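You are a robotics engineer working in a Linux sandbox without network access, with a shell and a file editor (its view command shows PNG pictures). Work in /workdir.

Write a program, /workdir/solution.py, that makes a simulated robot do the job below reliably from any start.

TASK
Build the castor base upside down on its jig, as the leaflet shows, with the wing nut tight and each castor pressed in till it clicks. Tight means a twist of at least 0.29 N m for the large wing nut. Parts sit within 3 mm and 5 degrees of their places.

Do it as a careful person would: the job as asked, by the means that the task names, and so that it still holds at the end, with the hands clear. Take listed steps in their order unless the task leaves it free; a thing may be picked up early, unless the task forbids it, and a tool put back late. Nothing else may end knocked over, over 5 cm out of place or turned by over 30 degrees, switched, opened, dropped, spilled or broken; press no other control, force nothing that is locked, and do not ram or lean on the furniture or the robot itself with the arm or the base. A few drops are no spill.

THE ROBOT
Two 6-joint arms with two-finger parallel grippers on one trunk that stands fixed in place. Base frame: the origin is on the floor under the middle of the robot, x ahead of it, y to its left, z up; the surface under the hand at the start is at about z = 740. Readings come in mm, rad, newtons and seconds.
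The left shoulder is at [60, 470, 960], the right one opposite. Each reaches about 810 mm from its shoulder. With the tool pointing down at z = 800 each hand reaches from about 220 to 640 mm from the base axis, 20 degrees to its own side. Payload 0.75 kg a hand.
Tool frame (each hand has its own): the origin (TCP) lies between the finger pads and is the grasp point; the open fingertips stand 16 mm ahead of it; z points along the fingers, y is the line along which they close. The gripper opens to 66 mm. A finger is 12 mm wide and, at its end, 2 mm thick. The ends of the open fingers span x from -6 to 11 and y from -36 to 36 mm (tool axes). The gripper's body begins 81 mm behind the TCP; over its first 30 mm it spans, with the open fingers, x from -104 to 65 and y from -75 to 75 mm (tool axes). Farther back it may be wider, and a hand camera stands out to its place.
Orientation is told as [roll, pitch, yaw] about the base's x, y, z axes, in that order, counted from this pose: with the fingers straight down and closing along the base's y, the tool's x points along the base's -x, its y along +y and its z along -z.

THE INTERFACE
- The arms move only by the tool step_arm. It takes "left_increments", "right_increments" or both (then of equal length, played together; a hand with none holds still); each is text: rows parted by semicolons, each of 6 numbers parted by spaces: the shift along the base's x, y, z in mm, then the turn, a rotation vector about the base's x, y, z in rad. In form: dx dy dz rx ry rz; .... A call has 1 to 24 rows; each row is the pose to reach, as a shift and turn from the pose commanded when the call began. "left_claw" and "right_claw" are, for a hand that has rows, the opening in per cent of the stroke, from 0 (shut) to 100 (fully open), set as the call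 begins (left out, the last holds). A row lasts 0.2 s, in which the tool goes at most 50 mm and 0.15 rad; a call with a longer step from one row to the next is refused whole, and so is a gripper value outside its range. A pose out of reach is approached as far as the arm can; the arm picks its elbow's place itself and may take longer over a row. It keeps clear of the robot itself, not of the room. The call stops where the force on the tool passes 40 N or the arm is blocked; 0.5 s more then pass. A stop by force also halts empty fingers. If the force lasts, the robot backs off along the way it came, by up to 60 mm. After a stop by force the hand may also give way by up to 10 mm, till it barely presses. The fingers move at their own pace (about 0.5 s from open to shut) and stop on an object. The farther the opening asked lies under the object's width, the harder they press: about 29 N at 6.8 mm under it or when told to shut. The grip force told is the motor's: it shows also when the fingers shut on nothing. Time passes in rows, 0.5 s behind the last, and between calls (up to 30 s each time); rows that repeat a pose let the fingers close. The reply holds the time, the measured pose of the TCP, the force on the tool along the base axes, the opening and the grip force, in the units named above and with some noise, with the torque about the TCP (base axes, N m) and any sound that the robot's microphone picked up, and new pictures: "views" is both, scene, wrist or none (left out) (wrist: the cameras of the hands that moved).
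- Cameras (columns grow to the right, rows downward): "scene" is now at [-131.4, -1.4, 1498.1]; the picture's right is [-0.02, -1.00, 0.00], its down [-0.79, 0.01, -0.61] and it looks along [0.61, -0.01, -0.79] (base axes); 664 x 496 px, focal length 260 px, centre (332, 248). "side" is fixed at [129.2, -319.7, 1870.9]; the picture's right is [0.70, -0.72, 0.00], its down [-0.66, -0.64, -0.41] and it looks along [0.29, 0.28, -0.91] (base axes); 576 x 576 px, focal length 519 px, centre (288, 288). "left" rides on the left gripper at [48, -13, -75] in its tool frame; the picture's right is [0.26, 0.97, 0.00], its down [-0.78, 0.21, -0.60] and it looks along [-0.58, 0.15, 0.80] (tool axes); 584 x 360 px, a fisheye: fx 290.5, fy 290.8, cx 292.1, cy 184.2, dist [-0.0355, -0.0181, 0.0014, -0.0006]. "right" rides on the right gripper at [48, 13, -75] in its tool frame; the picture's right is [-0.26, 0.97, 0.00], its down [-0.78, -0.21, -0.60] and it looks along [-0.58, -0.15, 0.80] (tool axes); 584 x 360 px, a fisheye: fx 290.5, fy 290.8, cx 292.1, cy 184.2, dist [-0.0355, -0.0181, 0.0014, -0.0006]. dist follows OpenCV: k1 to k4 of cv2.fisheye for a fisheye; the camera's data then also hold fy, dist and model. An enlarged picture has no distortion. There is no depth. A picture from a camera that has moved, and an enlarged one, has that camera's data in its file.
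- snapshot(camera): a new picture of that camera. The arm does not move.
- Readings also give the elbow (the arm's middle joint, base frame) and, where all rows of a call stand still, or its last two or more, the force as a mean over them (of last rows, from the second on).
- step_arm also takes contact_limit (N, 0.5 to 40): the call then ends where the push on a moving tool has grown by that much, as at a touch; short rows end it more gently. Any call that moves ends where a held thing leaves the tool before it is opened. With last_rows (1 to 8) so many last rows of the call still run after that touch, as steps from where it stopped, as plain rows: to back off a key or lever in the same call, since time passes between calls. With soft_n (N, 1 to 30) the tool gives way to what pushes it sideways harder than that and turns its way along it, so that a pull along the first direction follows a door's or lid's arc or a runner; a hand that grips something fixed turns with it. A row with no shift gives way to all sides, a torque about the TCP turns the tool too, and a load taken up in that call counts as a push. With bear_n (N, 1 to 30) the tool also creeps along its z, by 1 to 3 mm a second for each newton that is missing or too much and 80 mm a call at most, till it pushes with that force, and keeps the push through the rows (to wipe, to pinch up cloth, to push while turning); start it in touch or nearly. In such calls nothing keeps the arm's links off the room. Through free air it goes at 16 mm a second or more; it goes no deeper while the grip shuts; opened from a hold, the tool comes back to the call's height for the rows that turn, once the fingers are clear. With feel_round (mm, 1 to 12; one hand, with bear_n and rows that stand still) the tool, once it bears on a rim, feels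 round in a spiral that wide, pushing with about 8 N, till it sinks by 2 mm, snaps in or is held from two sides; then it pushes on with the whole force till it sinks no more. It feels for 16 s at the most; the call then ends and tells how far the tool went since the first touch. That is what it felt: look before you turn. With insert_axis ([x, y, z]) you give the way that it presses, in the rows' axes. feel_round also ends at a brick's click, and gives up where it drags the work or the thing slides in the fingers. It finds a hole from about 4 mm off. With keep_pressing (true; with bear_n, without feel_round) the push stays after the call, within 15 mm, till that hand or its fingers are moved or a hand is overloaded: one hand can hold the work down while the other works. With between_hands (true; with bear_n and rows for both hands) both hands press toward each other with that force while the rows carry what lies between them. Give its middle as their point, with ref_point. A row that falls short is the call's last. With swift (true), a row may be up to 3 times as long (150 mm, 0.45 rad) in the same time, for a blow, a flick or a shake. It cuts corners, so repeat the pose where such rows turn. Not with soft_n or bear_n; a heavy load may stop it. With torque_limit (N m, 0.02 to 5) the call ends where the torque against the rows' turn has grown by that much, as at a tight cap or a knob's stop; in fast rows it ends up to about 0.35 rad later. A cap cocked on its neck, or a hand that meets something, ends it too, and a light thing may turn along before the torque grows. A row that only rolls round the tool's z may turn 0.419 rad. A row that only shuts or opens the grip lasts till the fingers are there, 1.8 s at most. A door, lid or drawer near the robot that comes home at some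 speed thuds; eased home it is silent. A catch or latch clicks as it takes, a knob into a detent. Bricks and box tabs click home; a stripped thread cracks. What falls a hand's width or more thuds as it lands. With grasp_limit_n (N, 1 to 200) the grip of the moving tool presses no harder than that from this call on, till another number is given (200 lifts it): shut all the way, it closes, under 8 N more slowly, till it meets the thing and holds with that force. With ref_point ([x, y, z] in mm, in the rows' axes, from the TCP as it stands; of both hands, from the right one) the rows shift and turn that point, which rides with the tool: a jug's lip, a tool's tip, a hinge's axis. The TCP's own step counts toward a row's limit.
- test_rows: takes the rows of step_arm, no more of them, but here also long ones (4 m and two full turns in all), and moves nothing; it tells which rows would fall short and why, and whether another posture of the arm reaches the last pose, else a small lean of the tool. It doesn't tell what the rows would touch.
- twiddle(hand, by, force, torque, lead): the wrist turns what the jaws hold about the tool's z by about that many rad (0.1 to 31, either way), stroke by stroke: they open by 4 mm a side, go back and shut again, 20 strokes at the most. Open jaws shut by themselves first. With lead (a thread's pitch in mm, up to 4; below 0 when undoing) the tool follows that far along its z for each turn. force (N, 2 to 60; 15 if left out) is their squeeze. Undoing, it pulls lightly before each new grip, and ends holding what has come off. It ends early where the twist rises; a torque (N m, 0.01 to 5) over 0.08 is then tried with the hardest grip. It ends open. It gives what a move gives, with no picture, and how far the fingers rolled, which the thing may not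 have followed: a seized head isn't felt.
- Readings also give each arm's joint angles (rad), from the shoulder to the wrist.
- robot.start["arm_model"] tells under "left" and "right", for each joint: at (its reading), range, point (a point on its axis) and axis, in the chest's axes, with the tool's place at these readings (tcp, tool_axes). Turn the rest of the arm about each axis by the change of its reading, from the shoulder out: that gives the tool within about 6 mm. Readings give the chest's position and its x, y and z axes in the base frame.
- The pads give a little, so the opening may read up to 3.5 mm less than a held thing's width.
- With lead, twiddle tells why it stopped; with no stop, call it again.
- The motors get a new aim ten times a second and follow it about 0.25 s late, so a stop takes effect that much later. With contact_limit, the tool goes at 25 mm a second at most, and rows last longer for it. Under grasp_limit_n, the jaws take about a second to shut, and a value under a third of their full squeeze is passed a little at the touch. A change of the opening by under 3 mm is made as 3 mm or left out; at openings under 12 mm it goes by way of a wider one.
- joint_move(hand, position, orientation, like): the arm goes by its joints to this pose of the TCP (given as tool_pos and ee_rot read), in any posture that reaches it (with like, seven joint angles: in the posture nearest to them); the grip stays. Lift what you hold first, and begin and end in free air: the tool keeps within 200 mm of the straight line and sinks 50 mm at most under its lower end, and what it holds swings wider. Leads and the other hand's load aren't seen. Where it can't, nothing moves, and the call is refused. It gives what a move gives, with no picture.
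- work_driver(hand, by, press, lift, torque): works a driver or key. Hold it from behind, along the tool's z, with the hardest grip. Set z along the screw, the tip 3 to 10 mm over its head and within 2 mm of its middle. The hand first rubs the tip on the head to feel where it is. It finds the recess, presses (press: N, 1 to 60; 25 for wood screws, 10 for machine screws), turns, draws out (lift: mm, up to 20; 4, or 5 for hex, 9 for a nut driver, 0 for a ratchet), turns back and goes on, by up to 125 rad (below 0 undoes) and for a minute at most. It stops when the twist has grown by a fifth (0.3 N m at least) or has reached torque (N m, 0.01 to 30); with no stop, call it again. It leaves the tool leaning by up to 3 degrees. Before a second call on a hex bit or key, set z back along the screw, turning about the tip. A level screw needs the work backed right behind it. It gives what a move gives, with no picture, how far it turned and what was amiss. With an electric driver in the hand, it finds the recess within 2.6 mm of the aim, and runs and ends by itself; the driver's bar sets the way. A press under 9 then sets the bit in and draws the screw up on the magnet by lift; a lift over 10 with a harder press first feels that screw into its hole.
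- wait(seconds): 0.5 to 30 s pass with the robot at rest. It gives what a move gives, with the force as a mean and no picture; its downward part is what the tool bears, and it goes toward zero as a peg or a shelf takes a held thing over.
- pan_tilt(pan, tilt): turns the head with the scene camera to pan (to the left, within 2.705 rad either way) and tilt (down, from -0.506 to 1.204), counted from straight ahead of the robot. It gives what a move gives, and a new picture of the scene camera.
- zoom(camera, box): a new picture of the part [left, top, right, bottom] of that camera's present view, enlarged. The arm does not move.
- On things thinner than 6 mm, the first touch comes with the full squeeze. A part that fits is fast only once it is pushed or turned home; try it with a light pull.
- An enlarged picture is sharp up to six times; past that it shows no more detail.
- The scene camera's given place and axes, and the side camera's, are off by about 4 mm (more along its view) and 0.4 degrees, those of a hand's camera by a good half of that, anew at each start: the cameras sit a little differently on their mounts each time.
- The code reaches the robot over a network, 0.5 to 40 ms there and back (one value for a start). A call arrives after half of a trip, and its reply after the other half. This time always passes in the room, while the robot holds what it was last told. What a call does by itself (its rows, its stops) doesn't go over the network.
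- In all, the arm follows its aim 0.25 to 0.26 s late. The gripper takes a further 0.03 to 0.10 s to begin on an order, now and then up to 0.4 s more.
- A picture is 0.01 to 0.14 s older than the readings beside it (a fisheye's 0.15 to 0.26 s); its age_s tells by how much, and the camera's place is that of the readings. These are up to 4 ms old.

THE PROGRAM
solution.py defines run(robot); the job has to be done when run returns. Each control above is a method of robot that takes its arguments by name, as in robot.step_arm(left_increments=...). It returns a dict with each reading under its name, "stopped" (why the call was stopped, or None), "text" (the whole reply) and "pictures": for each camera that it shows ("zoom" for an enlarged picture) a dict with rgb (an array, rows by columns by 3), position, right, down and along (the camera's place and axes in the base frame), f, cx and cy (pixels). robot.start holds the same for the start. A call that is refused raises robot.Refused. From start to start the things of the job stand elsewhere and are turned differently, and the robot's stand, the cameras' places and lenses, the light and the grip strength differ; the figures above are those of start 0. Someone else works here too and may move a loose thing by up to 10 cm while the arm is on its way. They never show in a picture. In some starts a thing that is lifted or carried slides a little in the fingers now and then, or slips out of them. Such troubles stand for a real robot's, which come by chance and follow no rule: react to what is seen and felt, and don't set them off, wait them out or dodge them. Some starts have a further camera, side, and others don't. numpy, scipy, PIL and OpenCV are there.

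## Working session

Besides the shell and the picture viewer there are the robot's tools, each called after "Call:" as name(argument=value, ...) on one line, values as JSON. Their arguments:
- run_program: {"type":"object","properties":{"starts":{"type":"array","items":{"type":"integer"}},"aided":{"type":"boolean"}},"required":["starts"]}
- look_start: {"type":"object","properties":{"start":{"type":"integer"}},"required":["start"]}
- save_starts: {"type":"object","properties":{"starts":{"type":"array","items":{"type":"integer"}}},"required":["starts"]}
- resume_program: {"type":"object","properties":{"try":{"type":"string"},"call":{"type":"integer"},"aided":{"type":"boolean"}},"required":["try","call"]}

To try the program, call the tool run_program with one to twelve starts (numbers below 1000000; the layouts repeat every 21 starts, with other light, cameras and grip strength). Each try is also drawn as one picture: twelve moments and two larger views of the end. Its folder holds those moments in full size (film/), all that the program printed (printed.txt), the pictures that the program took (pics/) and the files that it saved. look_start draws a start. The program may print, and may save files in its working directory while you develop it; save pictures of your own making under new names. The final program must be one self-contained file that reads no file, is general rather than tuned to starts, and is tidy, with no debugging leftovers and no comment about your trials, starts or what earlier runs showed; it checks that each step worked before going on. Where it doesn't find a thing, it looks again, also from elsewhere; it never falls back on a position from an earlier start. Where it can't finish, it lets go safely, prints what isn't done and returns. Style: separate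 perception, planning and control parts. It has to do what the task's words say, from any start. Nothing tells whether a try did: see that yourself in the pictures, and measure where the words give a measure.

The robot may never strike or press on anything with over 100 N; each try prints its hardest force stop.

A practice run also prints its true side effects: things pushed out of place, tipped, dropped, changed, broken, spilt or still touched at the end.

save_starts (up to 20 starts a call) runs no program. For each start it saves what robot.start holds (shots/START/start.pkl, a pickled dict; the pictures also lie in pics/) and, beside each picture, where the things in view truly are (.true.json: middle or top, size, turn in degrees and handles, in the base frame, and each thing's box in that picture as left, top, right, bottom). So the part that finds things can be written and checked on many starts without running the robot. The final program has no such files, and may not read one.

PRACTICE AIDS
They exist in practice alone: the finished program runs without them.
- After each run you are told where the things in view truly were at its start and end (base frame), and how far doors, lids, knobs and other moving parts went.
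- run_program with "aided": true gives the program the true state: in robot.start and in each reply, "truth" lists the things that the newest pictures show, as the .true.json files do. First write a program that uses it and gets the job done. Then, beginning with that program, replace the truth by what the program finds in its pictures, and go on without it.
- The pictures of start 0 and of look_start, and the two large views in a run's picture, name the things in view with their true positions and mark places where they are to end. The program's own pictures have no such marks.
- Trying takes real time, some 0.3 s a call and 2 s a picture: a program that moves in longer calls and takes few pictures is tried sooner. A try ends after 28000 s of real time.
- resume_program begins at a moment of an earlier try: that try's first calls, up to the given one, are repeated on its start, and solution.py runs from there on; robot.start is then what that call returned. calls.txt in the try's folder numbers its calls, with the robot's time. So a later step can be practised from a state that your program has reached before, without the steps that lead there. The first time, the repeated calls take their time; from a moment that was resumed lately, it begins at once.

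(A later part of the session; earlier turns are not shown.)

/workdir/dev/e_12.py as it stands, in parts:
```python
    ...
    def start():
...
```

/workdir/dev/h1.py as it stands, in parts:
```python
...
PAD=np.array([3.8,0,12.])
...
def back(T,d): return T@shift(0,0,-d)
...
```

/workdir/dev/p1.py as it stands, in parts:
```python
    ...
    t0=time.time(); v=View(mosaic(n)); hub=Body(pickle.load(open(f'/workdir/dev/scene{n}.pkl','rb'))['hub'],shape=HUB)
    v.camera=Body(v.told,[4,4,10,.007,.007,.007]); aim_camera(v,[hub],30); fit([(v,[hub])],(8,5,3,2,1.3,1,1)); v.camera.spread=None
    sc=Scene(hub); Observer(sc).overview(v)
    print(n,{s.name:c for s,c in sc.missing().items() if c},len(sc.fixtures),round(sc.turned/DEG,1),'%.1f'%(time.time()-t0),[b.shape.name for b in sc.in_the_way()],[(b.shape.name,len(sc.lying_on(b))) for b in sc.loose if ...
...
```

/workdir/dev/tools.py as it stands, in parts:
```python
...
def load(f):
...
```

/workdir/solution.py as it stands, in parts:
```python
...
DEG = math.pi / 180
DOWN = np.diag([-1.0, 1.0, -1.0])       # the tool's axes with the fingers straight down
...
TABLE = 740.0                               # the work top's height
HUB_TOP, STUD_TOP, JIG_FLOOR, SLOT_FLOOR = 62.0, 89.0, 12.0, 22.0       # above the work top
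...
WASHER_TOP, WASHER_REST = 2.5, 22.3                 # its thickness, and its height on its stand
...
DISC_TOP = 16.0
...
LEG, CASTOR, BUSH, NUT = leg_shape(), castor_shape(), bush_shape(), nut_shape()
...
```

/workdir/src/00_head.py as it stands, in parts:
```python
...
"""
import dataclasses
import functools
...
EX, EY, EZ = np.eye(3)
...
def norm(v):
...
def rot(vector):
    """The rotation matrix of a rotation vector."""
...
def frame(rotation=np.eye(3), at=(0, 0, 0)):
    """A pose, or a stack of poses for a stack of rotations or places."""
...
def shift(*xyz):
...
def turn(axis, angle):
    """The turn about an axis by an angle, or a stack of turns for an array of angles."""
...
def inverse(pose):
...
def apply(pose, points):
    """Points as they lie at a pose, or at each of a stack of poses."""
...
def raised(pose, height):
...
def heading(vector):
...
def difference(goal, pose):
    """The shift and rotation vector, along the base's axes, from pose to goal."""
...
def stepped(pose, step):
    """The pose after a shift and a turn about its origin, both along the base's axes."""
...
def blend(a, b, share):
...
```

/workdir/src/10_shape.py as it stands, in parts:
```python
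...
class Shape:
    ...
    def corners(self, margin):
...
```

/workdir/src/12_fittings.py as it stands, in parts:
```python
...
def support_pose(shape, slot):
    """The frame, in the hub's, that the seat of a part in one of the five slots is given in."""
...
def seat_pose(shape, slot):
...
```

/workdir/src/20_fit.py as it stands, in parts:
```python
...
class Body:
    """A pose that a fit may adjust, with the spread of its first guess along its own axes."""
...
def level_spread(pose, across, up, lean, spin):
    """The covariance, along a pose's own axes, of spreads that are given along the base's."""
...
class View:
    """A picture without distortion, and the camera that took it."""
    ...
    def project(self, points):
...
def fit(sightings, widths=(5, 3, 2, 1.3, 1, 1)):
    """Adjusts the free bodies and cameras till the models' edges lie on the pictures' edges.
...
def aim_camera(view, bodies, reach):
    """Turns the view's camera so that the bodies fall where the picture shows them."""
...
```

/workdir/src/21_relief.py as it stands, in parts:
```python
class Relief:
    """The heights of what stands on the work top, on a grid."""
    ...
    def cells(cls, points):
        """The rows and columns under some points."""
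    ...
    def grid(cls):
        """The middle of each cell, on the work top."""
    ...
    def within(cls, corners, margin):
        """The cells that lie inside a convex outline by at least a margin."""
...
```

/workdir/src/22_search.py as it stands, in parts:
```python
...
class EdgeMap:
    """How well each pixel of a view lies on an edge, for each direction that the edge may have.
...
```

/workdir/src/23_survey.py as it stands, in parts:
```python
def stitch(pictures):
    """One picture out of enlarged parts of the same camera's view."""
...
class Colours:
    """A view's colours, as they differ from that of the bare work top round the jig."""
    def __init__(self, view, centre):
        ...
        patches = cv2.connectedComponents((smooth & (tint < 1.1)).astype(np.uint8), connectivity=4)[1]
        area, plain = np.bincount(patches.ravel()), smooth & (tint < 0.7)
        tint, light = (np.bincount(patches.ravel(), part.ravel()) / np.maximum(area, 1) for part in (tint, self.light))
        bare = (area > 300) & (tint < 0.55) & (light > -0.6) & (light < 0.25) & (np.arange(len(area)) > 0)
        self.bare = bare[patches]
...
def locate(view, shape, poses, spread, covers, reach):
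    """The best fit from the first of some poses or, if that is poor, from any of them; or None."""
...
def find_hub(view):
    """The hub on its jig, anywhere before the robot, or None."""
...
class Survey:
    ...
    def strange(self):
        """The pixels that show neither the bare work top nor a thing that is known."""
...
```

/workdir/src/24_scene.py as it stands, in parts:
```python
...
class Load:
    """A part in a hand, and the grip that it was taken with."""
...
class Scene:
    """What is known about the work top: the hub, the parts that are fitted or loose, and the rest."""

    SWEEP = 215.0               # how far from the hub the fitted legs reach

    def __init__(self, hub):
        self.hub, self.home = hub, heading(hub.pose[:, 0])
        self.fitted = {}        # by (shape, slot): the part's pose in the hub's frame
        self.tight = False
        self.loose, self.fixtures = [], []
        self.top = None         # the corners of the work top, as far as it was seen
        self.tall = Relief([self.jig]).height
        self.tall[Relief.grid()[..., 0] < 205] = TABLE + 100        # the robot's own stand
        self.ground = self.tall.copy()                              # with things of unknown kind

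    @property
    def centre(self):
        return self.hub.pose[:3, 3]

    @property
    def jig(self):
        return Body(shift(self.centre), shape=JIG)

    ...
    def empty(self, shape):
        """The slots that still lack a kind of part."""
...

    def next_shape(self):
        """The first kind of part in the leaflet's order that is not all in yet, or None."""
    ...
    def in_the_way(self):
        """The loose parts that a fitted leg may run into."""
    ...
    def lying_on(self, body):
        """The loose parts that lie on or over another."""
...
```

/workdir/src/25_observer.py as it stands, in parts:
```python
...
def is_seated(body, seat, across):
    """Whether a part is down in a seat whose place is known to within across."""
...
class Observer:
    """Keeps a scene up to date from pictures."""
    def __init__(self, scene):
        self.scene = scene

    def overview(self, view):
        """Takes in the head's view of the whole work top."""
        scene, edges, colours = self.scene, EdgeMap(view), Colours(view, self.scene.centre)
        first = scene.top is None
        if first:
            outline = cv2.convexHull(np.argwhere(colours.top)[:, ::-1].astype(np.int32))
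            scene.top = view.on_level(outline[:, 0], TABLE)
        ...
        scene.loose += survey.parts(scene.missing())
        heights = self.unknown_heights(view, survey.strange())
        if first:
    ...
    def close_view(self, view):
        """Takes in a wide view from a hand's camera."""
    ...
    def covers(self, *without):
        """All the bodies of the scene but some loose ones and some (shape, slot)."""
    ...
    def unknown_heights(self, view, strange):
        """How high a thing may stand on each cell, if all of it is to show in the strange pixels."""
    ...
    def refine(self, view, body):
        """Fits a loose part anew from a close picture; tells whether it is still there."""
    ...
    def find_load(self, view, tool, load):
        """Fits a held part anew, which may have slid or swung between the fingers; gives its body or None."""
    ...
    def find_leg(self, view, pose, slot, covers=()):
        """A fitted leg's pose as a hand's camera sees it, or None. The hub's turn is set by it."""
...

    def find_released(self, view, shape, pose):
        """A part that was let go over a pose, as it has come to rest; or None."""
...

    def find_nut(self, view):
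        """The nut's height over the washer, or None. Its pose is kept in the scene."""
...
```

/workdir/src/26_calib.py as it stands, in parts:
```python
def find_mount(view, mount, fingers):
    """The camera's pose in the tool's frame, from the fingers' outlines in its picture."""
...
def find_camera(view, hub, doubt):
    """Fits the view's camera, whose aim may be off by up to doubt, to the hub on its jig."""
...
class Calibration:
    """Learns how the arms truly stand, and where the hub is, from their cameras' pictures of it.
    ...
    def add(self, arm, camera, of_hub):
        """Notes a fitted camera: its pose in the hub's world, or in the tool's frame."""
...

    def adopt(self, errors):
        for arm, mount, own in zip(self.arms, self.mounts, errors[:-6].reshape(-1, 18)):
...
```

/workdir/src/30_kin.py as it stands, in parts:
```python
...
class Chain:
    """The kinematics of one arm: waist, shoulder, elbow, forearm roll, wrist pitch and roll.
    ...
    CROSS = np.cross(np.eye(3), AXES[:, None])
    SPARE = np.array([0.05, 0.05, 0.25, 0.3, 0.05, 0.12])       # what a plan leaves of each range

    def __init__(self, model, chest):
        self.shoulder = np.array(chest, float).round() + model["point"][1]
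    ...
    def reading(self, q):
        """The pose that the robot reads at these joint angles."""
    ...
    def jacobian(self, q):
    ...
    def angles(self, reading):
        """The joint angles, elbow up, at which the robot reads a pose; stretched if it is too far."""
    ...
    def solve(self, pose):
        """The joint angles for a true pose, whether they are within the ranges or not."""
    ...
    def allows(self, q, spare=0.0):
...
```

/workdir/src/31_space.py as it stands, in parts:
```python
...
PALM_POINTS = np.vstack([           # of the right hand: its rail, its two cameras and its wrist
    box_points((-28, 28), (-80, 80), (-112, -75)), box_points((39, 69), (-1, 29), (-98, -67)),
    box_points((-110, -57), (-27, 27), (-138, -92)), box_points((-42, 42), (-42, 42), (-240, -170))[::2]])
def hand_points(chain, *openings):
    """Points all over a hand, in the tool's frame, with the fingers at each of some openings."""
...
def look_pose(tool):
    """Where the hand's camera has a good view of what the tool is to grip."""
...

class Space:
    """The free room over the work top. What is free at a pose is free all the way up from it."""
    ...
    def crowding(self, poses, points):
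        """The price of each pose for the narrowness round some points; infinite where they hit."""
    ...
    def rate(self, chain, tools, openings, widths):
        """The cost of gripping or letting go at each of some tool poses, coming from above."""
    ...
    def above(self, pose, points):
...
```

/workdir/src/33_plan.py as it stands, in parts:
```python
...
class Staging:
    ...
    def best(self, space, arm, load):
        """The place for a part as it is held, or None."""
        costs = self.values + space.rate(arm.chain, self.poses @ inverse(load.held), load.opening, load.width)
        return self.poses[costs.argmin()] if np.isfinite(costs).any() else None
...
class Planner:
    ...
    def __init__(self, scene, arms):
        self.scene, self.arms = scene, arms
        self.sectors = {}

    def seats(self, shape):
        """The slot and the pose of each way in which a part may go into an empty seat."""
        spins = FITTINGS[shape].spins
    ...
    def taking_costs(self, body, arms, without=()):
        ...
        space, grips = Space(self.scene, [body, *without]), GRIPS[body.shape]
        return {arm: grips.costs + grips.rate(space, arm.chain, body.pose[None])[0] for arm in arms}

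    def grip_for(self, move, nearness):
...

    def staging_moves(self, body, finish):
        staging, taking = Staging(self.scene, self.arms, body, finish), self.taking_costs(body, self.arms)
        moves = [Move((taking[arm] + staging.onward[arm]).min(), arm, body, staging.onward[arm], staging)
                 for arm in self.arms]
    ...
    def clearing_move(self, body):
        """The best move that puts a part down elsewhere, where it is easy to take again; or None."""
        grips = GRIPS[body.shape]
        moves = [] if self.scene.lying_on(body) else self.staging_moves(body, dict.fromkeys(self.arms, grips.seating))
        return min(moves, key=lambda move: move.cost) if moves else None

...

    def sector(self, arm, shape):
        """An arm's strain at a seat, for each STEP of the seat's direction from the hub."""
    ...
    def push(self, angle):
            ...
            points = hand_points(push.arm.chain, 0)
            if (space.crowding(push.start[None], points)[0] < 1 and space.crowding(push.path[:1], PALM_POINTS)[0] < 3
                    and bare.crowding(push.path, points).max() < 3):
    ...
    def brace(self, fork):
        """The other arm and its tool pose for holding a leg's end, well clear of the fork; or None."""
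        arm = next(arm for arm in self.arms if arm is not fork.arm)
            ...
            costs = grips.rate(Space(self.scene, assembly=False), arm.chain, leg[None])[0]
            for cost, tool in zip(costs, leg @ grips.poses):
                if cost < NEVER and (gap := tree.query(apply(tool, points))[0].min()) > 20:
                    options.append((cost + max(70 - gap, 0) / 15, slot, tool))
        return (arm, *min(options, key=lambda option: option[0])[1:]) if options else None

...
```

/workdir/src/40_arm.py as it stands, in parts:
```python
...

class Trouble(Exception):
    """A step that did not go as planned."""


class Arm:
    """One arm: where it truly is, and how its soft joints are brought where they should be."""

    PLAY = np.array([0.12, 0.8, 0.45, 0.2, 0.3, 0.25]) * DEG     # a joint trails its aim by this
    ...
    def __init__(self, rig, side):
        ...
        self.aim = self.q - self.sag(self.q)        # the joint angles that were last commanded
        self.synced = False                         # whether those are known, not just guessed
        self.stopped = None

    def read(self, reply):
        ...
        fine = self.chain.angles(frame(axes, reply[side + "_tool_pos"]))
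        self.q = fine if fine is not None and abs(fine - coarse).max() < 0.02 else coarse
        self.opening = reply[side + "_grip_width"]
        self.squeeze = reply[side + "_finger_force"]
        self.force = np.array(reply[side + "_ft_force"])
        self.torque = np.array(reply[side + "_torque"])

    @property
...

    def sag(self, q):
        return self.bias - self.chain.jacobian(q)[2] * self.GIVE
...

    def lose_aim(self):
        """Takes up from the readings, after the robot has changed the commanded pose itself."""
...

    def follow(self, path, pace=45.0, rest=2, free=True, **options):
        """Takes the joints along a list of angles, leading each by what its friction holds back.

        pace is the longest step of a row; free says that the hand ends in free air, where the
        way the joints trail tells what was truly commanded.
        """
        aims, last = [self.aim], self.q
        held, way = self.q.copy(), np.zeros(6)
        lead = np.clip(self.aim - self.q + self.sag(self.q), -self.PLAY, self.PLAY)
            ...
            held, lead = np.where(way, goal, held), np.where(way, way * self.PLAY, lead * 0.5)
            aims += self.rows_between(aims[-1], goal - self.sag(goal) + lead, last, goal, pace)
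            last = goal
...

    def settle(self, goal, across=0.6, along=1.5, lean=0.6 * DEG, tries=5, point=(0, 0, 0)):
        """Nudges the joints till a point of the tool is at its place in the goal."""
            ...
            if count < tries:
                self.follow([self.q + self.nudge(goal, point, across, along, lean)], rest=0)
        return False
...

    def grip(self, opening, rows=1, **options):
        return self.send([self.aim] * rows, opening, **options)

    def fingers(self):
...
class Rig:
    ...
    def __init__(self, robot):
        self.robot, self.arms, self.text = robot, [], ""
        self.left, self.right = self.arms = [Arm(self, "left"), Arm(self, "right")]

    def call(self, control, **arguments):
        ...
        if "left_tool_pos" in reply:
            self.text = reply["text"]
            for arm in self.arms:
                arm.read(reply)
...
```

View /workdir/viz/a.png

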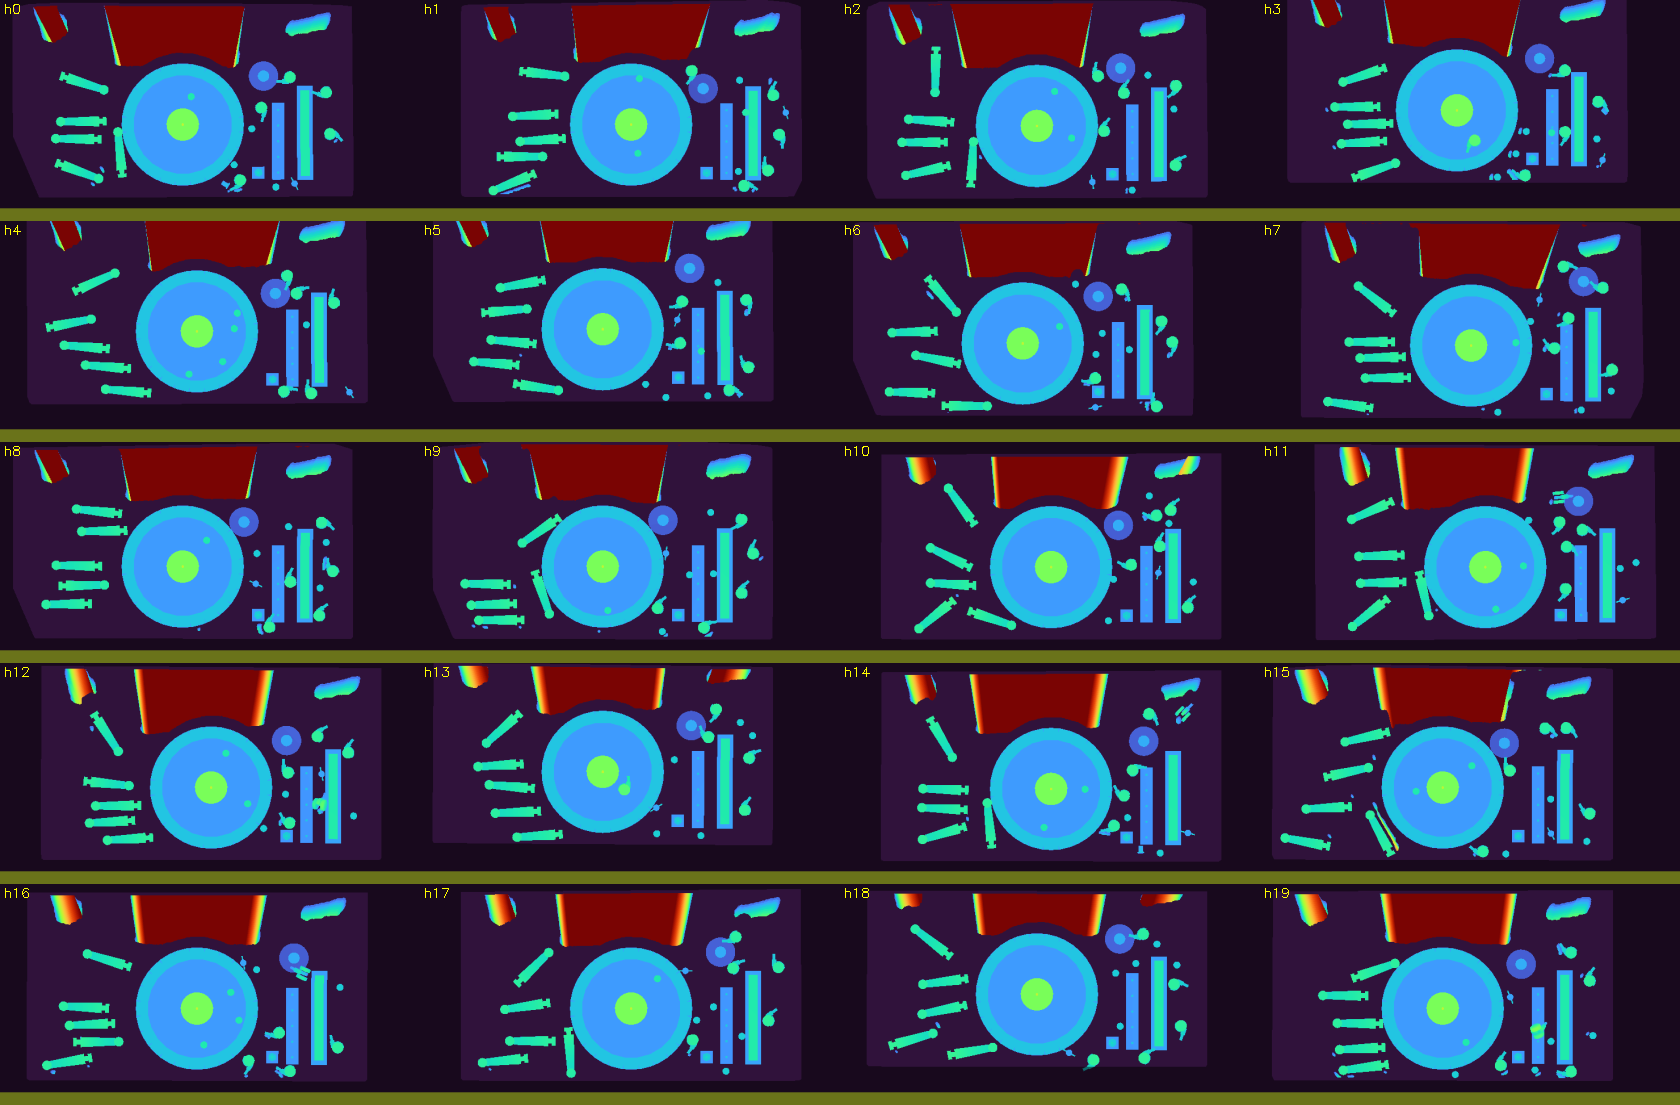

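```bash
cd /workdir; cat dev/e_11.py dev/e_12.py; echo ------; cat dev/e_10.py; echo -----; cat dev/e_9.py | head -50; echo ----
```

```text
def main(robot):
    rig,s=load_state(robot,'/workdir/runs/011_start0/st_nuton_43.pkl'); L,R=rig.arms; H=s['hub']; R.lose_aim(); R.line(raised(R.pose,30)); R.sync()
    az=heading(H[:3,3]-R.chain.shoulder); c=H[:3,3]; t=21*DEG
    N=H@shift(0,0,87.5)@turn(EZ,-101*DEG)
    def tip(roll,z): A=aimR(az,t,roll); return frame(A,c+[0,0,z+5]-aimR(az,t)@[0,0,16.2-5/math.cos(t)])
    def look(name):
        nonlocal N,H
        v=R.picture(corners(Body(raised(H,62),None,DISC),20))
        d=observe(v,DISC,raised(H,62),level_spread(H,2,1,.004,.001),covers=[(NUT,N)],widths=(8,5,3,2,1.3,1,1)); o=shift(d.pose[:3,3]-raised(H,62)[:3,3])
        h=observe(v,HUB,o@H,level_spread(H,.5,.5,.004,.3),covers=[(DISC,d.pose),(NUT,N)],widths=(12,8,5,3,2,1.3,1,1)); H=inverse(o)@h.pose; H[:3,3]=c
        best=max((observe(v,NUT,o@N@turn(EZ,a),level_spread(N,.5,2,.01,.2),widths=(8,5,3,2,1.3,1,1)) for a in np.arange(8)*math.pi/8),key=lambda b:b.support); N=inverse(o)@best.pose; snap(name,v,[h,d,best])
        note(name,best.support,d.support,o[:3,3],'nut on disc',(inverse(d.pose)@best.pose)[:3,3],'lean',N[:2,2]*57,'yaw',heading(N[:,0])/DEG%180,'hub',heading(H[:,0])/DEG,h.support)
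    def roll(to,opening=None,**k):
        d=to-R.aim[5]; n=max(1,math.ceil(abs(d)/.4)); aims=[R.aim]*(3 if opening else 0)+[R.aim+np.r_[0,0,0,0,0,d*(i+1)/n] for i in range(n)]; return R.send(aims,opening,**k)
    R.line(tip(0,115),opening=66); look('first'); z=N[2,3]-740; R.line(tip(0,z+8),pace=8); R.settle(tip(0,z+8),1,1.5,1*DEG,point=[0,0,12]); note(R.q,difference(tip(0,z+8),R.pose)*U); P=R.pose
    def start():
        rs=np.arange(-2.9,.3,.02); return rs[np.argmin([abs(aimR(az,t,r)[:,1]@N[:3,0]) for r in rs])]
    def say(n): note(n,R.stopped,R.opening,R.squeeze,'lag',(R.aim[5]-R.q[5])/DEG,R.pose[:3,3]-P[:3,3],R.force,R.torque@R.pose[:3,2],R.torque[2],[l for l in rig.text.split('\n') if 'heard' in l])
    for k in range(12):
        roll(start()); roll(2.95,26); say('roll')
        if R.stopped: return
        roll(R.aim[5]-.2); roll(0,66); look('n%d'%k)
        if k==4: R.line(tip(0,91),pace=8); R.settle(tip(0,91),1,1.5,1*DEG,point=[0,0,12]); P=R.pose
        if N[2,3]-740<81.2: break
    save_state(rig,'fork',hub=H,nut=N)
    leg=H@turn(EZ,144*DEG)@shift(LEG_SEAT,0,22); L.sync(); a=heading(leg[:3,0]); T=at_pad(aimR(a+math.pi,0),apply(leg,[45,0,18])); go(L,raised(T,80),opening=60); L.line(T); L.grip(0,3); note('hold',L.opening,L.force); PL=L.pose
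    for k in range(2):
        roll(start()); R.grip(24,3); big=False
        while R.aim[5]<2.8:
            lag=(R.aim[5]-R.q[5])/DEG
            if lag>15: big=True; break
            roll(R.aim[5]+(.2 if lag<1.5 else .1)); say('%.2f %.2f'%(R.aim[5],R.q[5])); note('   left',L.pose[:3,3]-PL[:3,3])
            if R.stopped: return
        roll(R.q[5]-.15); roll(0,66); look('t%d'%k)
        if big: break
    L.grip(60,2); L.line(raised(L.pose,60)); R.line(raised(R.pose,50))
def main(robot):
    rig,s=load_state(robot,'/workdir/runs/020_start0/st_fork_53.pkl'); L,R=rig.arms; H=s['hub']
    az=heading(H[:3,3]-R.chain.shoulder); c=H[:3,3]; t=21*DEG
    N=s['nut']; P=R.pose
    def tip(roll,z): A=aimR(az,t,roll); return frame(A,c+[0,0,z+5]-aimR(az,t)@[0,0,16.2-5/math.cos(t)])
    def look(name):
        nonlocal N,H
        v=R.picture(corners(Body(raised(H,62),None,DISC),20))
        d=observe(v,DISC,raised(H,62),level_spread(H,2,1,.004,.001),covers=[(NUT,N)],widths=(8,5,3,2,1.3,1,1)); o=shift(d.pose[:3,3]-raised(H,62)[:3,3])
        h=observe(v,HUB,o@H,level_spread(H,.5,.5,.004,.3),covers=[(DISC,d.pose),(NUT,N)],widths=(12,8,5,3,2,1.3,1,1)); H=inverse(o)@h.pose; H[:3,3]=c
        best=max((observe(v,NUT,o@N@turn(EZ,a),level_spread(N,.5,2,.01,.2),widths=(8,5,3,2,1.3,1,1)) for a in np.arange(8)*math.pi/8),key=lambda b:b.support); N=inverse(o)@best.pose; snap(name,v,[h,d,best])
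        note(name,best.support,d.support,o[:3,3],'nut on disc',(inverse(d.pose)@best.pose)[:3,3],'lean',N[:2,2]*57,'yaw',heading(N[:,0])/DEG%180,'hub',heading(H[:,0])/DEG,h.support)
    def roll(to,opening=None,**k):
        d=to-R.aim[5]; n=max(1,math.ceil(abs(d)/.4)); aims=[R.aim]*(3 if opening else 0)+[R.aim+np.r_[0,0,0,0,0,d*(i+1)/n] for i in range(n)]; return R.send(aims,opening,**k)
    def start():
        rs=np.arange(-2.9,.3,.02); return rs[np.argmin([abs(aimR(az,t,r)[:,1]@N[:3,0]) for r in rs])]
    def say(n): note(n,R.stopped,R.opening,R.squeeze,'lag',(R.aim[5]-R.q[5])/DEG,R.pose[:3,3]-P[:3,3],R.force,R.torque@R.pose[:3,2],R.torque[2],L.pose[:3,3]-P2[:3,3],[l for l in rig.text.split('\n') if 'heard' in l])
    leg=H@turn(EZ,140.5*DEG)@shift(LEG_SEAT,0,22); L.sync(); a=heading(leg[:3,0]); T=at_pad(aimR(a+math.pi,16*DEG,0),apply(leg,[70,0,22])); go(L,raised(T,80),opening=60); L.line(T); L.grip(0,3); note('hold',L.opening,L.force); P2=L.pose; R.line(tip(0,87),pace=8); R.settle(tip(0,87),1,1.5,1*DEG,point=[0,0,12]); P=R.pose; Q0=R.q
    for k in range(3):
        roll(start()); R.grip(26,3); big=False
        while R.aim[5]<2.8:
            lag=(R.aim[5]-R.q[5])/DEG
            if lag>15: big=True; break
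            roll(R.aim[5]+(.25 if lag<2 else .12)); say('%.2f %.2f'%(R.aim[5],R.q[5]))
            if R.stopped: note("resync"); R.sync(np.r_[Q0[:5],R.q[5]+.1])
        roll(R.q[5]-.15); roll(0,66); look('t%d'%k)
        if big: break
    L.grip(60,2); L.line(raised(L.pose,60)); R.line(raised(R.pose,50))
------
def main(robot):
    rig,s=load_state(robot,'/workdir/runs/011_start0/st_nuton_43.pkl'); L,R=rig.arms; H=s['hub']; R.lose_aim(); R.line(raised(R.pose,30)); R.sync()
    az=heading(H[:3,3]-R.chain.shoulder); c=H[:3,3]; t=21*DEG
    N=H@shift(0,0,87.5)@turn(EZ,-101*DEG)
    def tip(roll,z): A=aimR(az,t,roll); return frame(A,c+[0,0,z+5]-aimR(az,t)@[0,0,16.2-5/math.cos(t)])
    def look(name):
        nonlocal N,H
        v=R.picture(corners(Body(raised(H,62),None,DISC),20))
        d=observe(v,DISC,raised(H,62),level_spread(H,2,1,.004,.001),covers=[(NUT,N)],widths=(8,5,3,2,1.3,1,1)); o=shift(d.pose[:3,3]-raised(H,62)[:3,3])
        h=observe(v,HUB,o@H,level_spread(H,.5,.5,.004,.3),covers=[(DISC,d.pose),(NUT,N)],widths=(12,8,5,3,2,1.3,1,1)); H=inverse(o)@h.pose; H[:3,3]=c
        best=max((observe(v,NUT,o@N@turn(EZ,a),level_spread(N,.5,2,.01,.2),widths=(8,5,3,2,1.3,1,1)) for a in np.arange(8)*math.pi/8),key=lambda b:b.support); N=inverse(o)@best.pose; snap(name,v,[h,d,best])
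        note(name,best.support,d.support,o[:3,3],'nut on disc',(inverse(d.pose)@best.pose)[:3,3],'lean',N[:2,2]*57,'yaw',heading(N[:,0])/DEG%180,'hub',heading(H[:,0])/DEG,h.support)
    def roll(to,opening=None,**k):
        d=to-R.aim[5]; n=max(1,math.ceil(abs(d)/.4)); aims=[R.aim]*(3 if opening else 0)+[R.aim+np.r_[0,0,0,0,0,d*(i+1)/n] for i in range(n)]; return R.send(aims,opening,**k)
    R.line(tip(0,115),opening=66); look('first'); z=N[2,3]-740; R.line(tip(0,z+8),pace=8); R.settle(tip(0,z+8),1,1.5,1*DEG,point=[0,0,12]); note(R.q,difference(tip(0,z+8),R.pose)*U); P=R.pose
    for k in range(12):
        rs=np.arange(-2.9,.3,.02); r0=rs[np.argmin([abs(aimR(az,t,r)[:,1]@N[:3,0]) for r in rs])]
        roll(r0); 
        roll(2.95,34); note('roll',r0,R.stopped,R.opening,(R.aim[5]-R.q[5])/DEG,R.pose[:3,3]-P[:3,3],R.force,R.torque@R.pose[:3,2],[l for l in rig.text.split('\n') if 'heard' in l])
        if k<2: R.picture(corners(Body(raised(H,80),None,NUT)))
        if R.stopped: return
        roll(R.aim[5]-.3); note('back',R.stopped); roll(0,66); look('n%d'%k)
        if k%4==3: z=N[2,3]-740; R.line(tip(0,max(91,z+8)),pace=8); R.settle(tip(0,max(91,z+8)),1,1.5,1*DEG,point=[0,0,12]); P=R.pose
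        if k>6: save_state(rig,'fork',hub=H,nut=N,r0=r0)
-----
def snd(rig): return [l for l in rig.text.split('\n') if not l.startswith(('left_','right_','t:','chest','head'))]
def main(robot):
    rig,s=load_state(robot,'/workdir/runs/015_start0/st_bush_39.pkl'); L,R=rig.arms; H=s['hub']; leg=s['leg']; sock=leg@shift(SOCKET,0,SOCKET_TOP+FLANGE); R.sync()
    scene=rig.call('pan_tilt',pan=0,tilt=.85)['pictures']['scene']; TIP=np.array([3.8,0,16.2])
    C=pickle.load(open('/workdir/dev/castor0.pkl','rb')); z=C[:3,2]; A=aimR(heading(-z),35*DEG,math.pi); R.line(raised(R.pose,80))
    up=np.sign(C[2,1]); held=pick(R,CASTOR,C,A,AXLE+[0,0,-2],64,'castor',spin=.1,lift=140,held_spread=[1,1,1,.05,.08,.05])
    best=None
    for a in np.arange(24)*15*DEG:
        G=frame(rot(EZ*a),sock[:3,3])@inverse(held); q=R.chain.solve(G,.15); q2=R.chain.solve(raised(G,70),.1)
        if q is not None and q2 is not None:
            c=G[:3,2]@leg[:3,0]
            if best is None or c<best[0]: best=(c,a,q)
    note(best)
    goal=lambda z:frame(rot(EZ*best[1]),sock[:3,3]+[0,0,z])@inverse(held)
    def look(name):
        nonlocal held,leg,sock
        v=R.picture(np.vstack([corners(Body(R.pose@held,None,CASTOR),3),corners(Body(sock,None,WASHER),15)]))
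        c=observe(v,CASTOR,R.pose@held,[1,1,1,.03,.05,.03],covers=[(LEG,leg),(BUSH,raised(sock,-25))]); note(name,c.support,untwist(inverse(held)@inverse(R.pose)@c.pose)*U); held=inverse(R.pose)@c.pose
        l=observe(v,LEG,leg,level_spread(leg,2,1,.004,.02),covers=[(BUSH,raised(sock,-25)),(CASTOR,c.pose)]); note(' leg',l.support,difference(l.pose,leg)*U,np.sqrt(np.diag(l.covariance))*U); leg=l.pose; sock=leg@shift(SOCKET,0,SOCKET_TOP+FLANGE)
        b=observe(v,BUSH,raised(sock,-25),level_spread(sock,1,1,.004,.001),covers=[(LEG,leg),(CASTOR,c.pose)],widths=(2,1.3,1,1)); snap(name,v,[c,l,b]); note(' bush',b.support,untwist(inverse(sock)@b.pose)*U,'tip',apply(inverse(sock)@c.pose,[0,0,-STEM]))
    go(R,goal(130)); R.line(goal(40)); look('c_h2'); pt=apply(held,[0,0,-STEM])
    R.line(goal(STEM+6),pace=10); R.settle(goal(STEM+4),.6,2,.7*DEG,point=pt); note('at',untwist(inverse(sock)@R.pose@held)*U,R.force); look('hover'); R.settle(goal(STEM+3),.5,2,.7*DEG,point=pt)
    save_state(rig,'hover',hub=H,leg=leg,held=held,a=best[1])
    for z in(STEM-4,STEM-11,2,-5,-12):
        R.line(goal(z),pace=4,free=False); note('down',z,R.stopped,untwist(inverse(sock)@R.pose@held)*U,R.force,snd(rig)); look('d%d'%z)
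    R.line(R.pose,free=False); C=R.pose@held; R.grip(62,2); R.line(back(R.pose,50)); R.line(raised(R.pose,70)); headzoom(rig,scene,sock[:3,3],1560)
    save_state(rig,'stands',hub=H,leg=leg,castor=C)
----
```

```bash
cd /workdir/dev; cat > m_k.py <<'E'
from lib import *
np.set_printoptions(precision=2,suppress=True,linewidth=170)
st=pickle.load(open('/workdir/shots/0/start.pkl','rb'))
X=[];Y=[]
for f in sorted(glob.glob('/workdir/runs/0[012]*_start0/log.pkl')):
    L=pickle.load(open(f,'rb'))
    if not isinstance(L,list) or not L or not isinstance(L[0],dict) or 'name' not in L[0]: continue
    for side in('left','right'):
        ch=Chain(st['arm_model'][side],st['chest position']); prev=None
        for e in L:
            r=e.get('reply',{})
            if side+'_tool_pos' not in r: continue
            T=frame(Rotation.from_euler('xyz',r[side+'_ee_rot']).as_matrix()@DOWN,r[side+'_tool_pos']); q=ch.angles(T)
            J=ch.jacobian(q); tau=J[:3].T@np.array(r[side+'_ft_force'])/1000+J[3:].T@np.array(r[side+'_torque'])
            if prev is not None and e['name']=='step_arm' and side+'_increments' in e['args'] and not r['stopped'] and 'out of reach' not in r['text']:
                d=np.array(e['args'][side+'_increments'].split(';')[-1].split(),float)
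                if norm(d[:3])<25 and norm(d[3:])<.3 and abs(q-prev[0]).max()<.3:
                    da=ch.angles(stepped(prev[2],d))-prev[0]; X.append(da-(q-prev[0])); Y.append(tau-prev[1])
            prev=(q,tau,T)
X=np.array(X);Y=np.array(Y); print(X.shape)
for j in range(6):
    x,y=X[:,j],Y[:,j]; w=np.ones(len(x))
    for _ in range(10):
        k=(w*x*y).sum()/(w*x*x).sum(); r=y-k*x; s=np.median(abs(r))*1.5+1e-6; w=1/(1+(r/2/s)**2)
    o=np.argsort(-abs(x))[:6]
    print(j,'K %.1f'%k,'res %.3f'%s,'sd y %.3f'%y.std(),x[o]/DEG,y[o]/x[o])
E
OMP_NUM_THREADS=1 python3 m_k.py
```

```text
(277, 6)
0 K -55.4 res 0.452 sd y 0.599 [ 3.12 -1.74 -1.69 -1.59  1.21 -1.07] [-82.85 -88.12 -42.66 -41.8  -52.96 -71.92]
1 K -9.4 res 1.635 sd y 2.122 [ 3.11 -2.81  2.67 -2.23 -2.06 -2.05] [ 47.27  -1.86   8.26   4.07  -9.81 -16.  ]
2 K -27.0 res 1.757 sd y 1.831 [ 7.62  4.58 -3.56 -3.19 -2.08 -2.05] [  2.69  -8.15 -74.63  50.29  -4.47 -67.26]
3 K -6.6 res 0.180 sd y 0.224 [-1.77 -1.54 -1.1   1.05 -0.97  0.92] [ -1.54   0.24 -39.32 -12.58 -25.18 -43.33]
4 K -18.5 res 0.969 sd y 1.201 [-4.44 -2.49  1.98  1.95  1.58  1.4 ] [  -7.4    20.77  -97.26 -120.07  150.72   71.36]
5 K -6.5 res 0.056 sd y 0.130 [ 7.27 -4.3  -3.88  3.28  3.21  2.69] [ -9.21  -8.5   -9.71  -8.56  -9.47 -10.84]
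```

```bash
cd /workdir; python3 - <<'E'
p='src/40_arm.py'; s=open(p).read()
s=s.replace('''class Trouble(Exception):
    """A step that did not go as planned."""
''','''class Trouble(Exception):
    """A step that did not go as planned."""


class Stopped(Trouble):
    """A move that the robot ended early."""
''')
s=s.replace('''        self.synced = False                         # whether those are known, not just guessed
        self.stopped = None
''','''        self.synced = False                         # whether those are known, not just guessed
        self.load = None
''')
s=s.replace('''        self.q = fine if fine is not None and abs(fine - coarse).max() < 0.02 else coarse
        self.opening = reply[side + "_grip_width"]
        self.squeeze = reply[side + "_finger_force"]
        self.force = np.array(reply[side + "_ft_force"])
        self.torque = np.array(reply[side + "_torque"])
''','''        self.q = fine if abs(fine - coarse).max() < 0.02 else coarse
        self.opening = reply[side + "_grip_width"]
''')
a=s.index("    def sag(self, q):"); b=s.index("    def lose_aim")
s=s[:a]+'''    def points(self, *openings):
        """Points all over the hand and its load, in the tool's frame."""
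        points = hand_points(self.chain, self.opening, *openings)
        return np.r_[points, apply(self.load.held, self.load.shape.cloud)] if self.load else points

    def sag(self, q):
        return self.bias - self.chain.jacobian(q)[2] * self.GIVE

    def send(self, aims, opening=None):
        """Commands a row for each set of joint angles."""
        options = {} if opening is None else {self.side + "_claw": float(min(100 * opening / self.STROKE, 100))}
        for first in range(0, len(aims), 24):
            chunk, origin = aims[first:first + 24], self.chain.reading(self.aim)
            rows = [difference(self.chain.reading(aim), origin) for aim in chunk]
            options[self.side + "_increments"] = "; ".join(
                " ".join(f"{value:.5f}" for value in row) for row in rows)
            reply = self.rig.call("step_arm", **options)
            if reply["stopped"] or "out of reach" in reply["text"]:
                self.lose_aim()
                raise Stopped(f"the {self.side} arm stopped: {reply['stopped'] or 'out of reach'}")
            self.aim = chunk[-1]

'''+s[b:]
s=s.replace('''    def follow(self, path, pace=45.0, rest=2, free=True, **options):
        """Takes the joints along a list of angles, leading each by what its friction holds back.

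        pace is the longest step of a row; free says that the hand ends in free air, where the
        way the joints trail tells what was truly commanded.
        """
        aims, last = [self.aim], self.q
''','''    def follow(self, path, opening=None, rest=0, free=True):
        """Takes the joints along a list of angles, leading each by what its friction holds back.

        rest is the number of rows to stand still after that; free says that the hand ends in
        free air, where the way the joints trail tells how far they sag.
        """
        aims = [self.aim]
''')
a=s.index("            aims += self.rows_between("); b=s.index("    def settle(")
s=s[:a]+'''            aims += self.rows_between(aims[-1], goal - self.sag(goal) + lead)
        self.send(aims[1:] + aims[-1:] * rest, opening)
        if free:
            trailing = self.aim - self.q + self.sag(self.q)
            expected = np.where(way, way * self.PLAY, np.clip(trailing, -self.PLAY, self.PLAY))
            step = np.clip((expected - trailing) * 0.55, -0.4 * DEG, 0.4 * DEG)
            self.bias = np.clip(self.bias + step, -2 * DEG, 2 * DEG)

    def rows_between(self, old, new):
        """Aims from old to new, so many that no row is too long."""
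        count = 1
        while True:
            aims = np.linspace(old, new, count + 1)
            poses = self.chain.reading(aims)
            steps = np.array([difference(a, b) for a, b in zip(poses[1:], poses)])
            excess = max(np.linalg.norm(steps[:, :3], axis=1).max() / 48,
                         np.linalg.norm(steps[:, 3:], axis=1).max() / 0.145,
                         abs(new - old).max() / count / 0.25)
            if excess <= 1:
                return list(aims[1:])
            count = max(count + 1, int(count * excess))

    def line(self, goal, pace=30.0, **options):
        """Takes the tool straight to a pose, by pace in each row."""
        start = self.pose
        step = difference(goal, start)
        count = max(1, math.ceil(max(norm(step[:3]) / pace, norm(step[3:]) / 0.11)))
        self.trace([blend(start, goal, (k + 1) / count) for k in range(count)], **options)

    def trace(self, poses, **options):
        path = self.chain.solve(np.array(poses))
        if not self.chain.allows(path, -0.04).all() or abs(np.diff([self.q, *path], axis=0)).max() > 1.5:
            raise Trouble(f"a move of the {self.side} arm is out of reach")
        self.follow(path, **options)

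'''+s[b:]
s=s.replace('''self.nudge(goal, point, across, along, lean)], rest=0)''','''self.nudge(goal, point, across, along, lean)])''')
s=s.replace('''    def grip(self, opening, rows=1, **options):
        return self.send([self.aim] * rows, opening, **options)
''','''    def press(self, goal, point, force):
        """Aims so far beyond a pose that a point of the tool, held up there, bears straight down."""
        q = self.chain.solve(goal)
        jacobian = self.chain.jacobian(q)
        torques = -force * (jacobian[2] + np.cross(jacobian[3:].T, goal[:3, :3] @ point)[:, 2]) / 1000
        aim = q - self.sag(q) + torques / Chain.STIFFNESS + np.clip(torques / Chain.STIFFNESS, -self.PLAY, self.PLAY)
        self.send([*np.linspace(self.aim, aim, 4)[1:], aim])

    def relax(self):
        """Stops bearing on what the hand touches."""
        self.follow([self.q], free=False)

    def roll(self, angle, opening=None):
        """Rolls the hand to an angle about the tool's z, once the fingers are at an opening."""
        aim = np.r_[self.aim[:5], angle * self.chain.signs[5]]
        aims = np.linspace(self.aim, aim, 2 + int(abs(aim - self.aim)[5] / 0.4))[1:]
        self.send([self.aim] * (3 if opening else 0) + list(aims), opening)

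    @property
    def rolled(self):
        """The roll that was commanded, and the one that was reached."""
        return self.aim[5] * self.chain.signs[5], self.q[5] * self.chain.signs[5]

    def grip(self, opening):
        self.send([self.aim] * 2, opening)
''')
s=s.replace('''        self.robot, self.arms, self.text = robot, [], ""
        self.left, self.right = self.arms = [Arm(self, "left"), Arm(self, "right")]
''','''        self.robot, self.head, self.snaps = robot, None, 0
        self.arms = [Arm(self, "left"), Arm(self, "right")]
''')
s=s.replace('''            self.text = reply["text"]
''','''            self.snaps += str(reply.get("heard")).count("snap")
''')
s+='''
    def head_view(self):
        """One sharp picture of all the work top, out of enlarged parts of the head's."""
        self.head = self.head or View(self.call("pan_tilt", pan=0, tilt=0.85)["pictures"]["scene"])
        pixels = self.head.project(list(itertools.product((220, 900), (-760, 620), (TABLE, TABLE + 100))))
        low, high = np.maximum(pixels.min(0), 0), np.minimum(pixels.max(0), self.head.size)
        tile = self.head.size / min(6, 1500 / self.head.f)
        firsts = map(np.linspace, low, high - tile, np.ceil((high - low) / tile).astype(int))
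        return View(stitch([self.call("zoom", camera="scene", box=np.r_[first, first + tile].tolist())["pictures"]["zoom"]
                            for first in map(np.array, itertools.product(*firsts))]))
'''
open(p,'w').write(s)

p='src/30_kin.py'; s=open(p).read()
s=s.replace('''# what a plan leaves of each range
''','''# what a plan leaves of each range
    STIFFNESS = np.array([44.0, 340.0, 290.0, 12.0, 60.0, 8.4])   # N m for each rad
''')
open(p,'w').write(s)

p='src/31_space.py'; s=open(p).read()
s=s.replace('''class Space:''','''def view_pose(arm, point, side, rise, distance, roll=0.0):
    """The tool's pose for a wide view of a point: from so far to the side of the arm's own way to it."""
    sight = np.array([-math.sin(22 * DEG), 0, math.cos(22 * DEG)])
    axes = (rot(EZ * (heading(point - arm.chain.shoulder) + side * DEG)) @ rot(EY * (rise - 68) * DEG)
            @ DOWN @ rot(EZ * roll * DEG))
    return frame(axes, point - axes @ (arm.mount[:3, 3] + sight * distance))


def park_pose(chain):
    """Where a hand is out of the other's way and out of the head's view."""
    return frame(rot(EZ * 0.3 * chain.outward) @ DOWN, (330, 550 * chain.outward, 1080))


class Space:''')
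open(p,'w').write(s)

p='src/23_survey.py'; s=open(p).read()
s=s.replace('''smooth & (tint < 0.7)
''','''smooth & (tint < 0.7)
        self.shaded = (tint < 0.9) & (self.light > -0.9) & (self.light < 0.2)
''')
open(p,'w').write(s)
p='src/25_observer.py'; s=open(p).read()
s=s.replace("self.unknown_heights(view, survey.strange())","self.unknown_heights(view, survey.strange() & ~colours.shaded)")
s=s.replace('''        self.scene = scene

    def overview(self, view):
        """Takes in the head's view of the whole work top."""
        scene, edges, colours = self.scene, EdgeMap(view), Colours(view, self.scene.centre)
        first = scene.top is None
        if first:
''','''        self.scene, self.head = scene, None

    def overview(self, view):
        """Takes in the head's view of the whole work top."""
        scene, first = self.scene, self.head is None
        if first:
            view.camera = Body(view.told, [4, 4, 10, 0.007, 0.007, 0.007])
            aim_camera(view, [scene.hub], 30)
            fit([(view, [scene.hub])], (8, 5, 3, 2, 1.3, 1, 1))
            self.head = Body(view.camera.pose)
        view.camera = self.head
        edges, colours = EdgeMap(view), Colours(view, scene.centre)
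        if first:
''')
s=s.replace('''    def find_released(self''','''    def find_support(self, view, shape, slot, pose, covers=()):
        """The frame that a seat is given in, as a hand's camera sees it near a pose; or None."""
        if FITTINGS[shape].support is LEG:
            return self.find_leg(view, pose, slot, covers)
        hub = self.find_hub(view, pose @ inverse(support_pose(shape, slot)), covers)
        return None if hub is None else hub @ support_pose(shape, slot)

    def seated_slot(self, view, body):
        """The empty slot that a loose part is seen to sit in, or None."""
        slot = self.scene.slot_near(body)
        if slot is not None:
            support = self.scene.hub.pose @ support_pose(body.shape, slot)
            support = self.find_support(view, body.shape, slot, support, [body])
            if support is not None and is_seated(body, support @ FITTINGS[body.shape].seat, 3.0):
                return slot
        return None

    def find_released(self''')
open(p,'w').write(s)

p='src/24_scene.py'; s=open(p).read()
s=s.replace("SWEEP = 215.0 ","SWEEP = 213.0 ")
s=s.replace('''    def next_shape(self):''','''    def slot_near(self, body):
        """The empty slot that a loose part seems to sit in, or None."""
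        tip = FITTINGS[body.shape].tip
        misses = {slot: apply(body.pose, tip) - apply(self.hub.pose @ seat_pose(body.shape, slot), tip)
                  for slot in self.empty(body.shape)}
        return next((slot for slot, miss in misses.items() if norm(miss[:2]) < 20 and abs(miss[2]) < 9), None)

    def adopt(self, body, slot):
        """Counts a loose part as fitted. It keeps its own turn in the seat."""
        seat = seat_pose(body.shape, slot)
        spin = heading((inverse(self.hub.pose @ seat) @ body.pose)[:, 0]) if FITTINGS[body.shape].spins > 1 else 0
        self.loose.remove(body)
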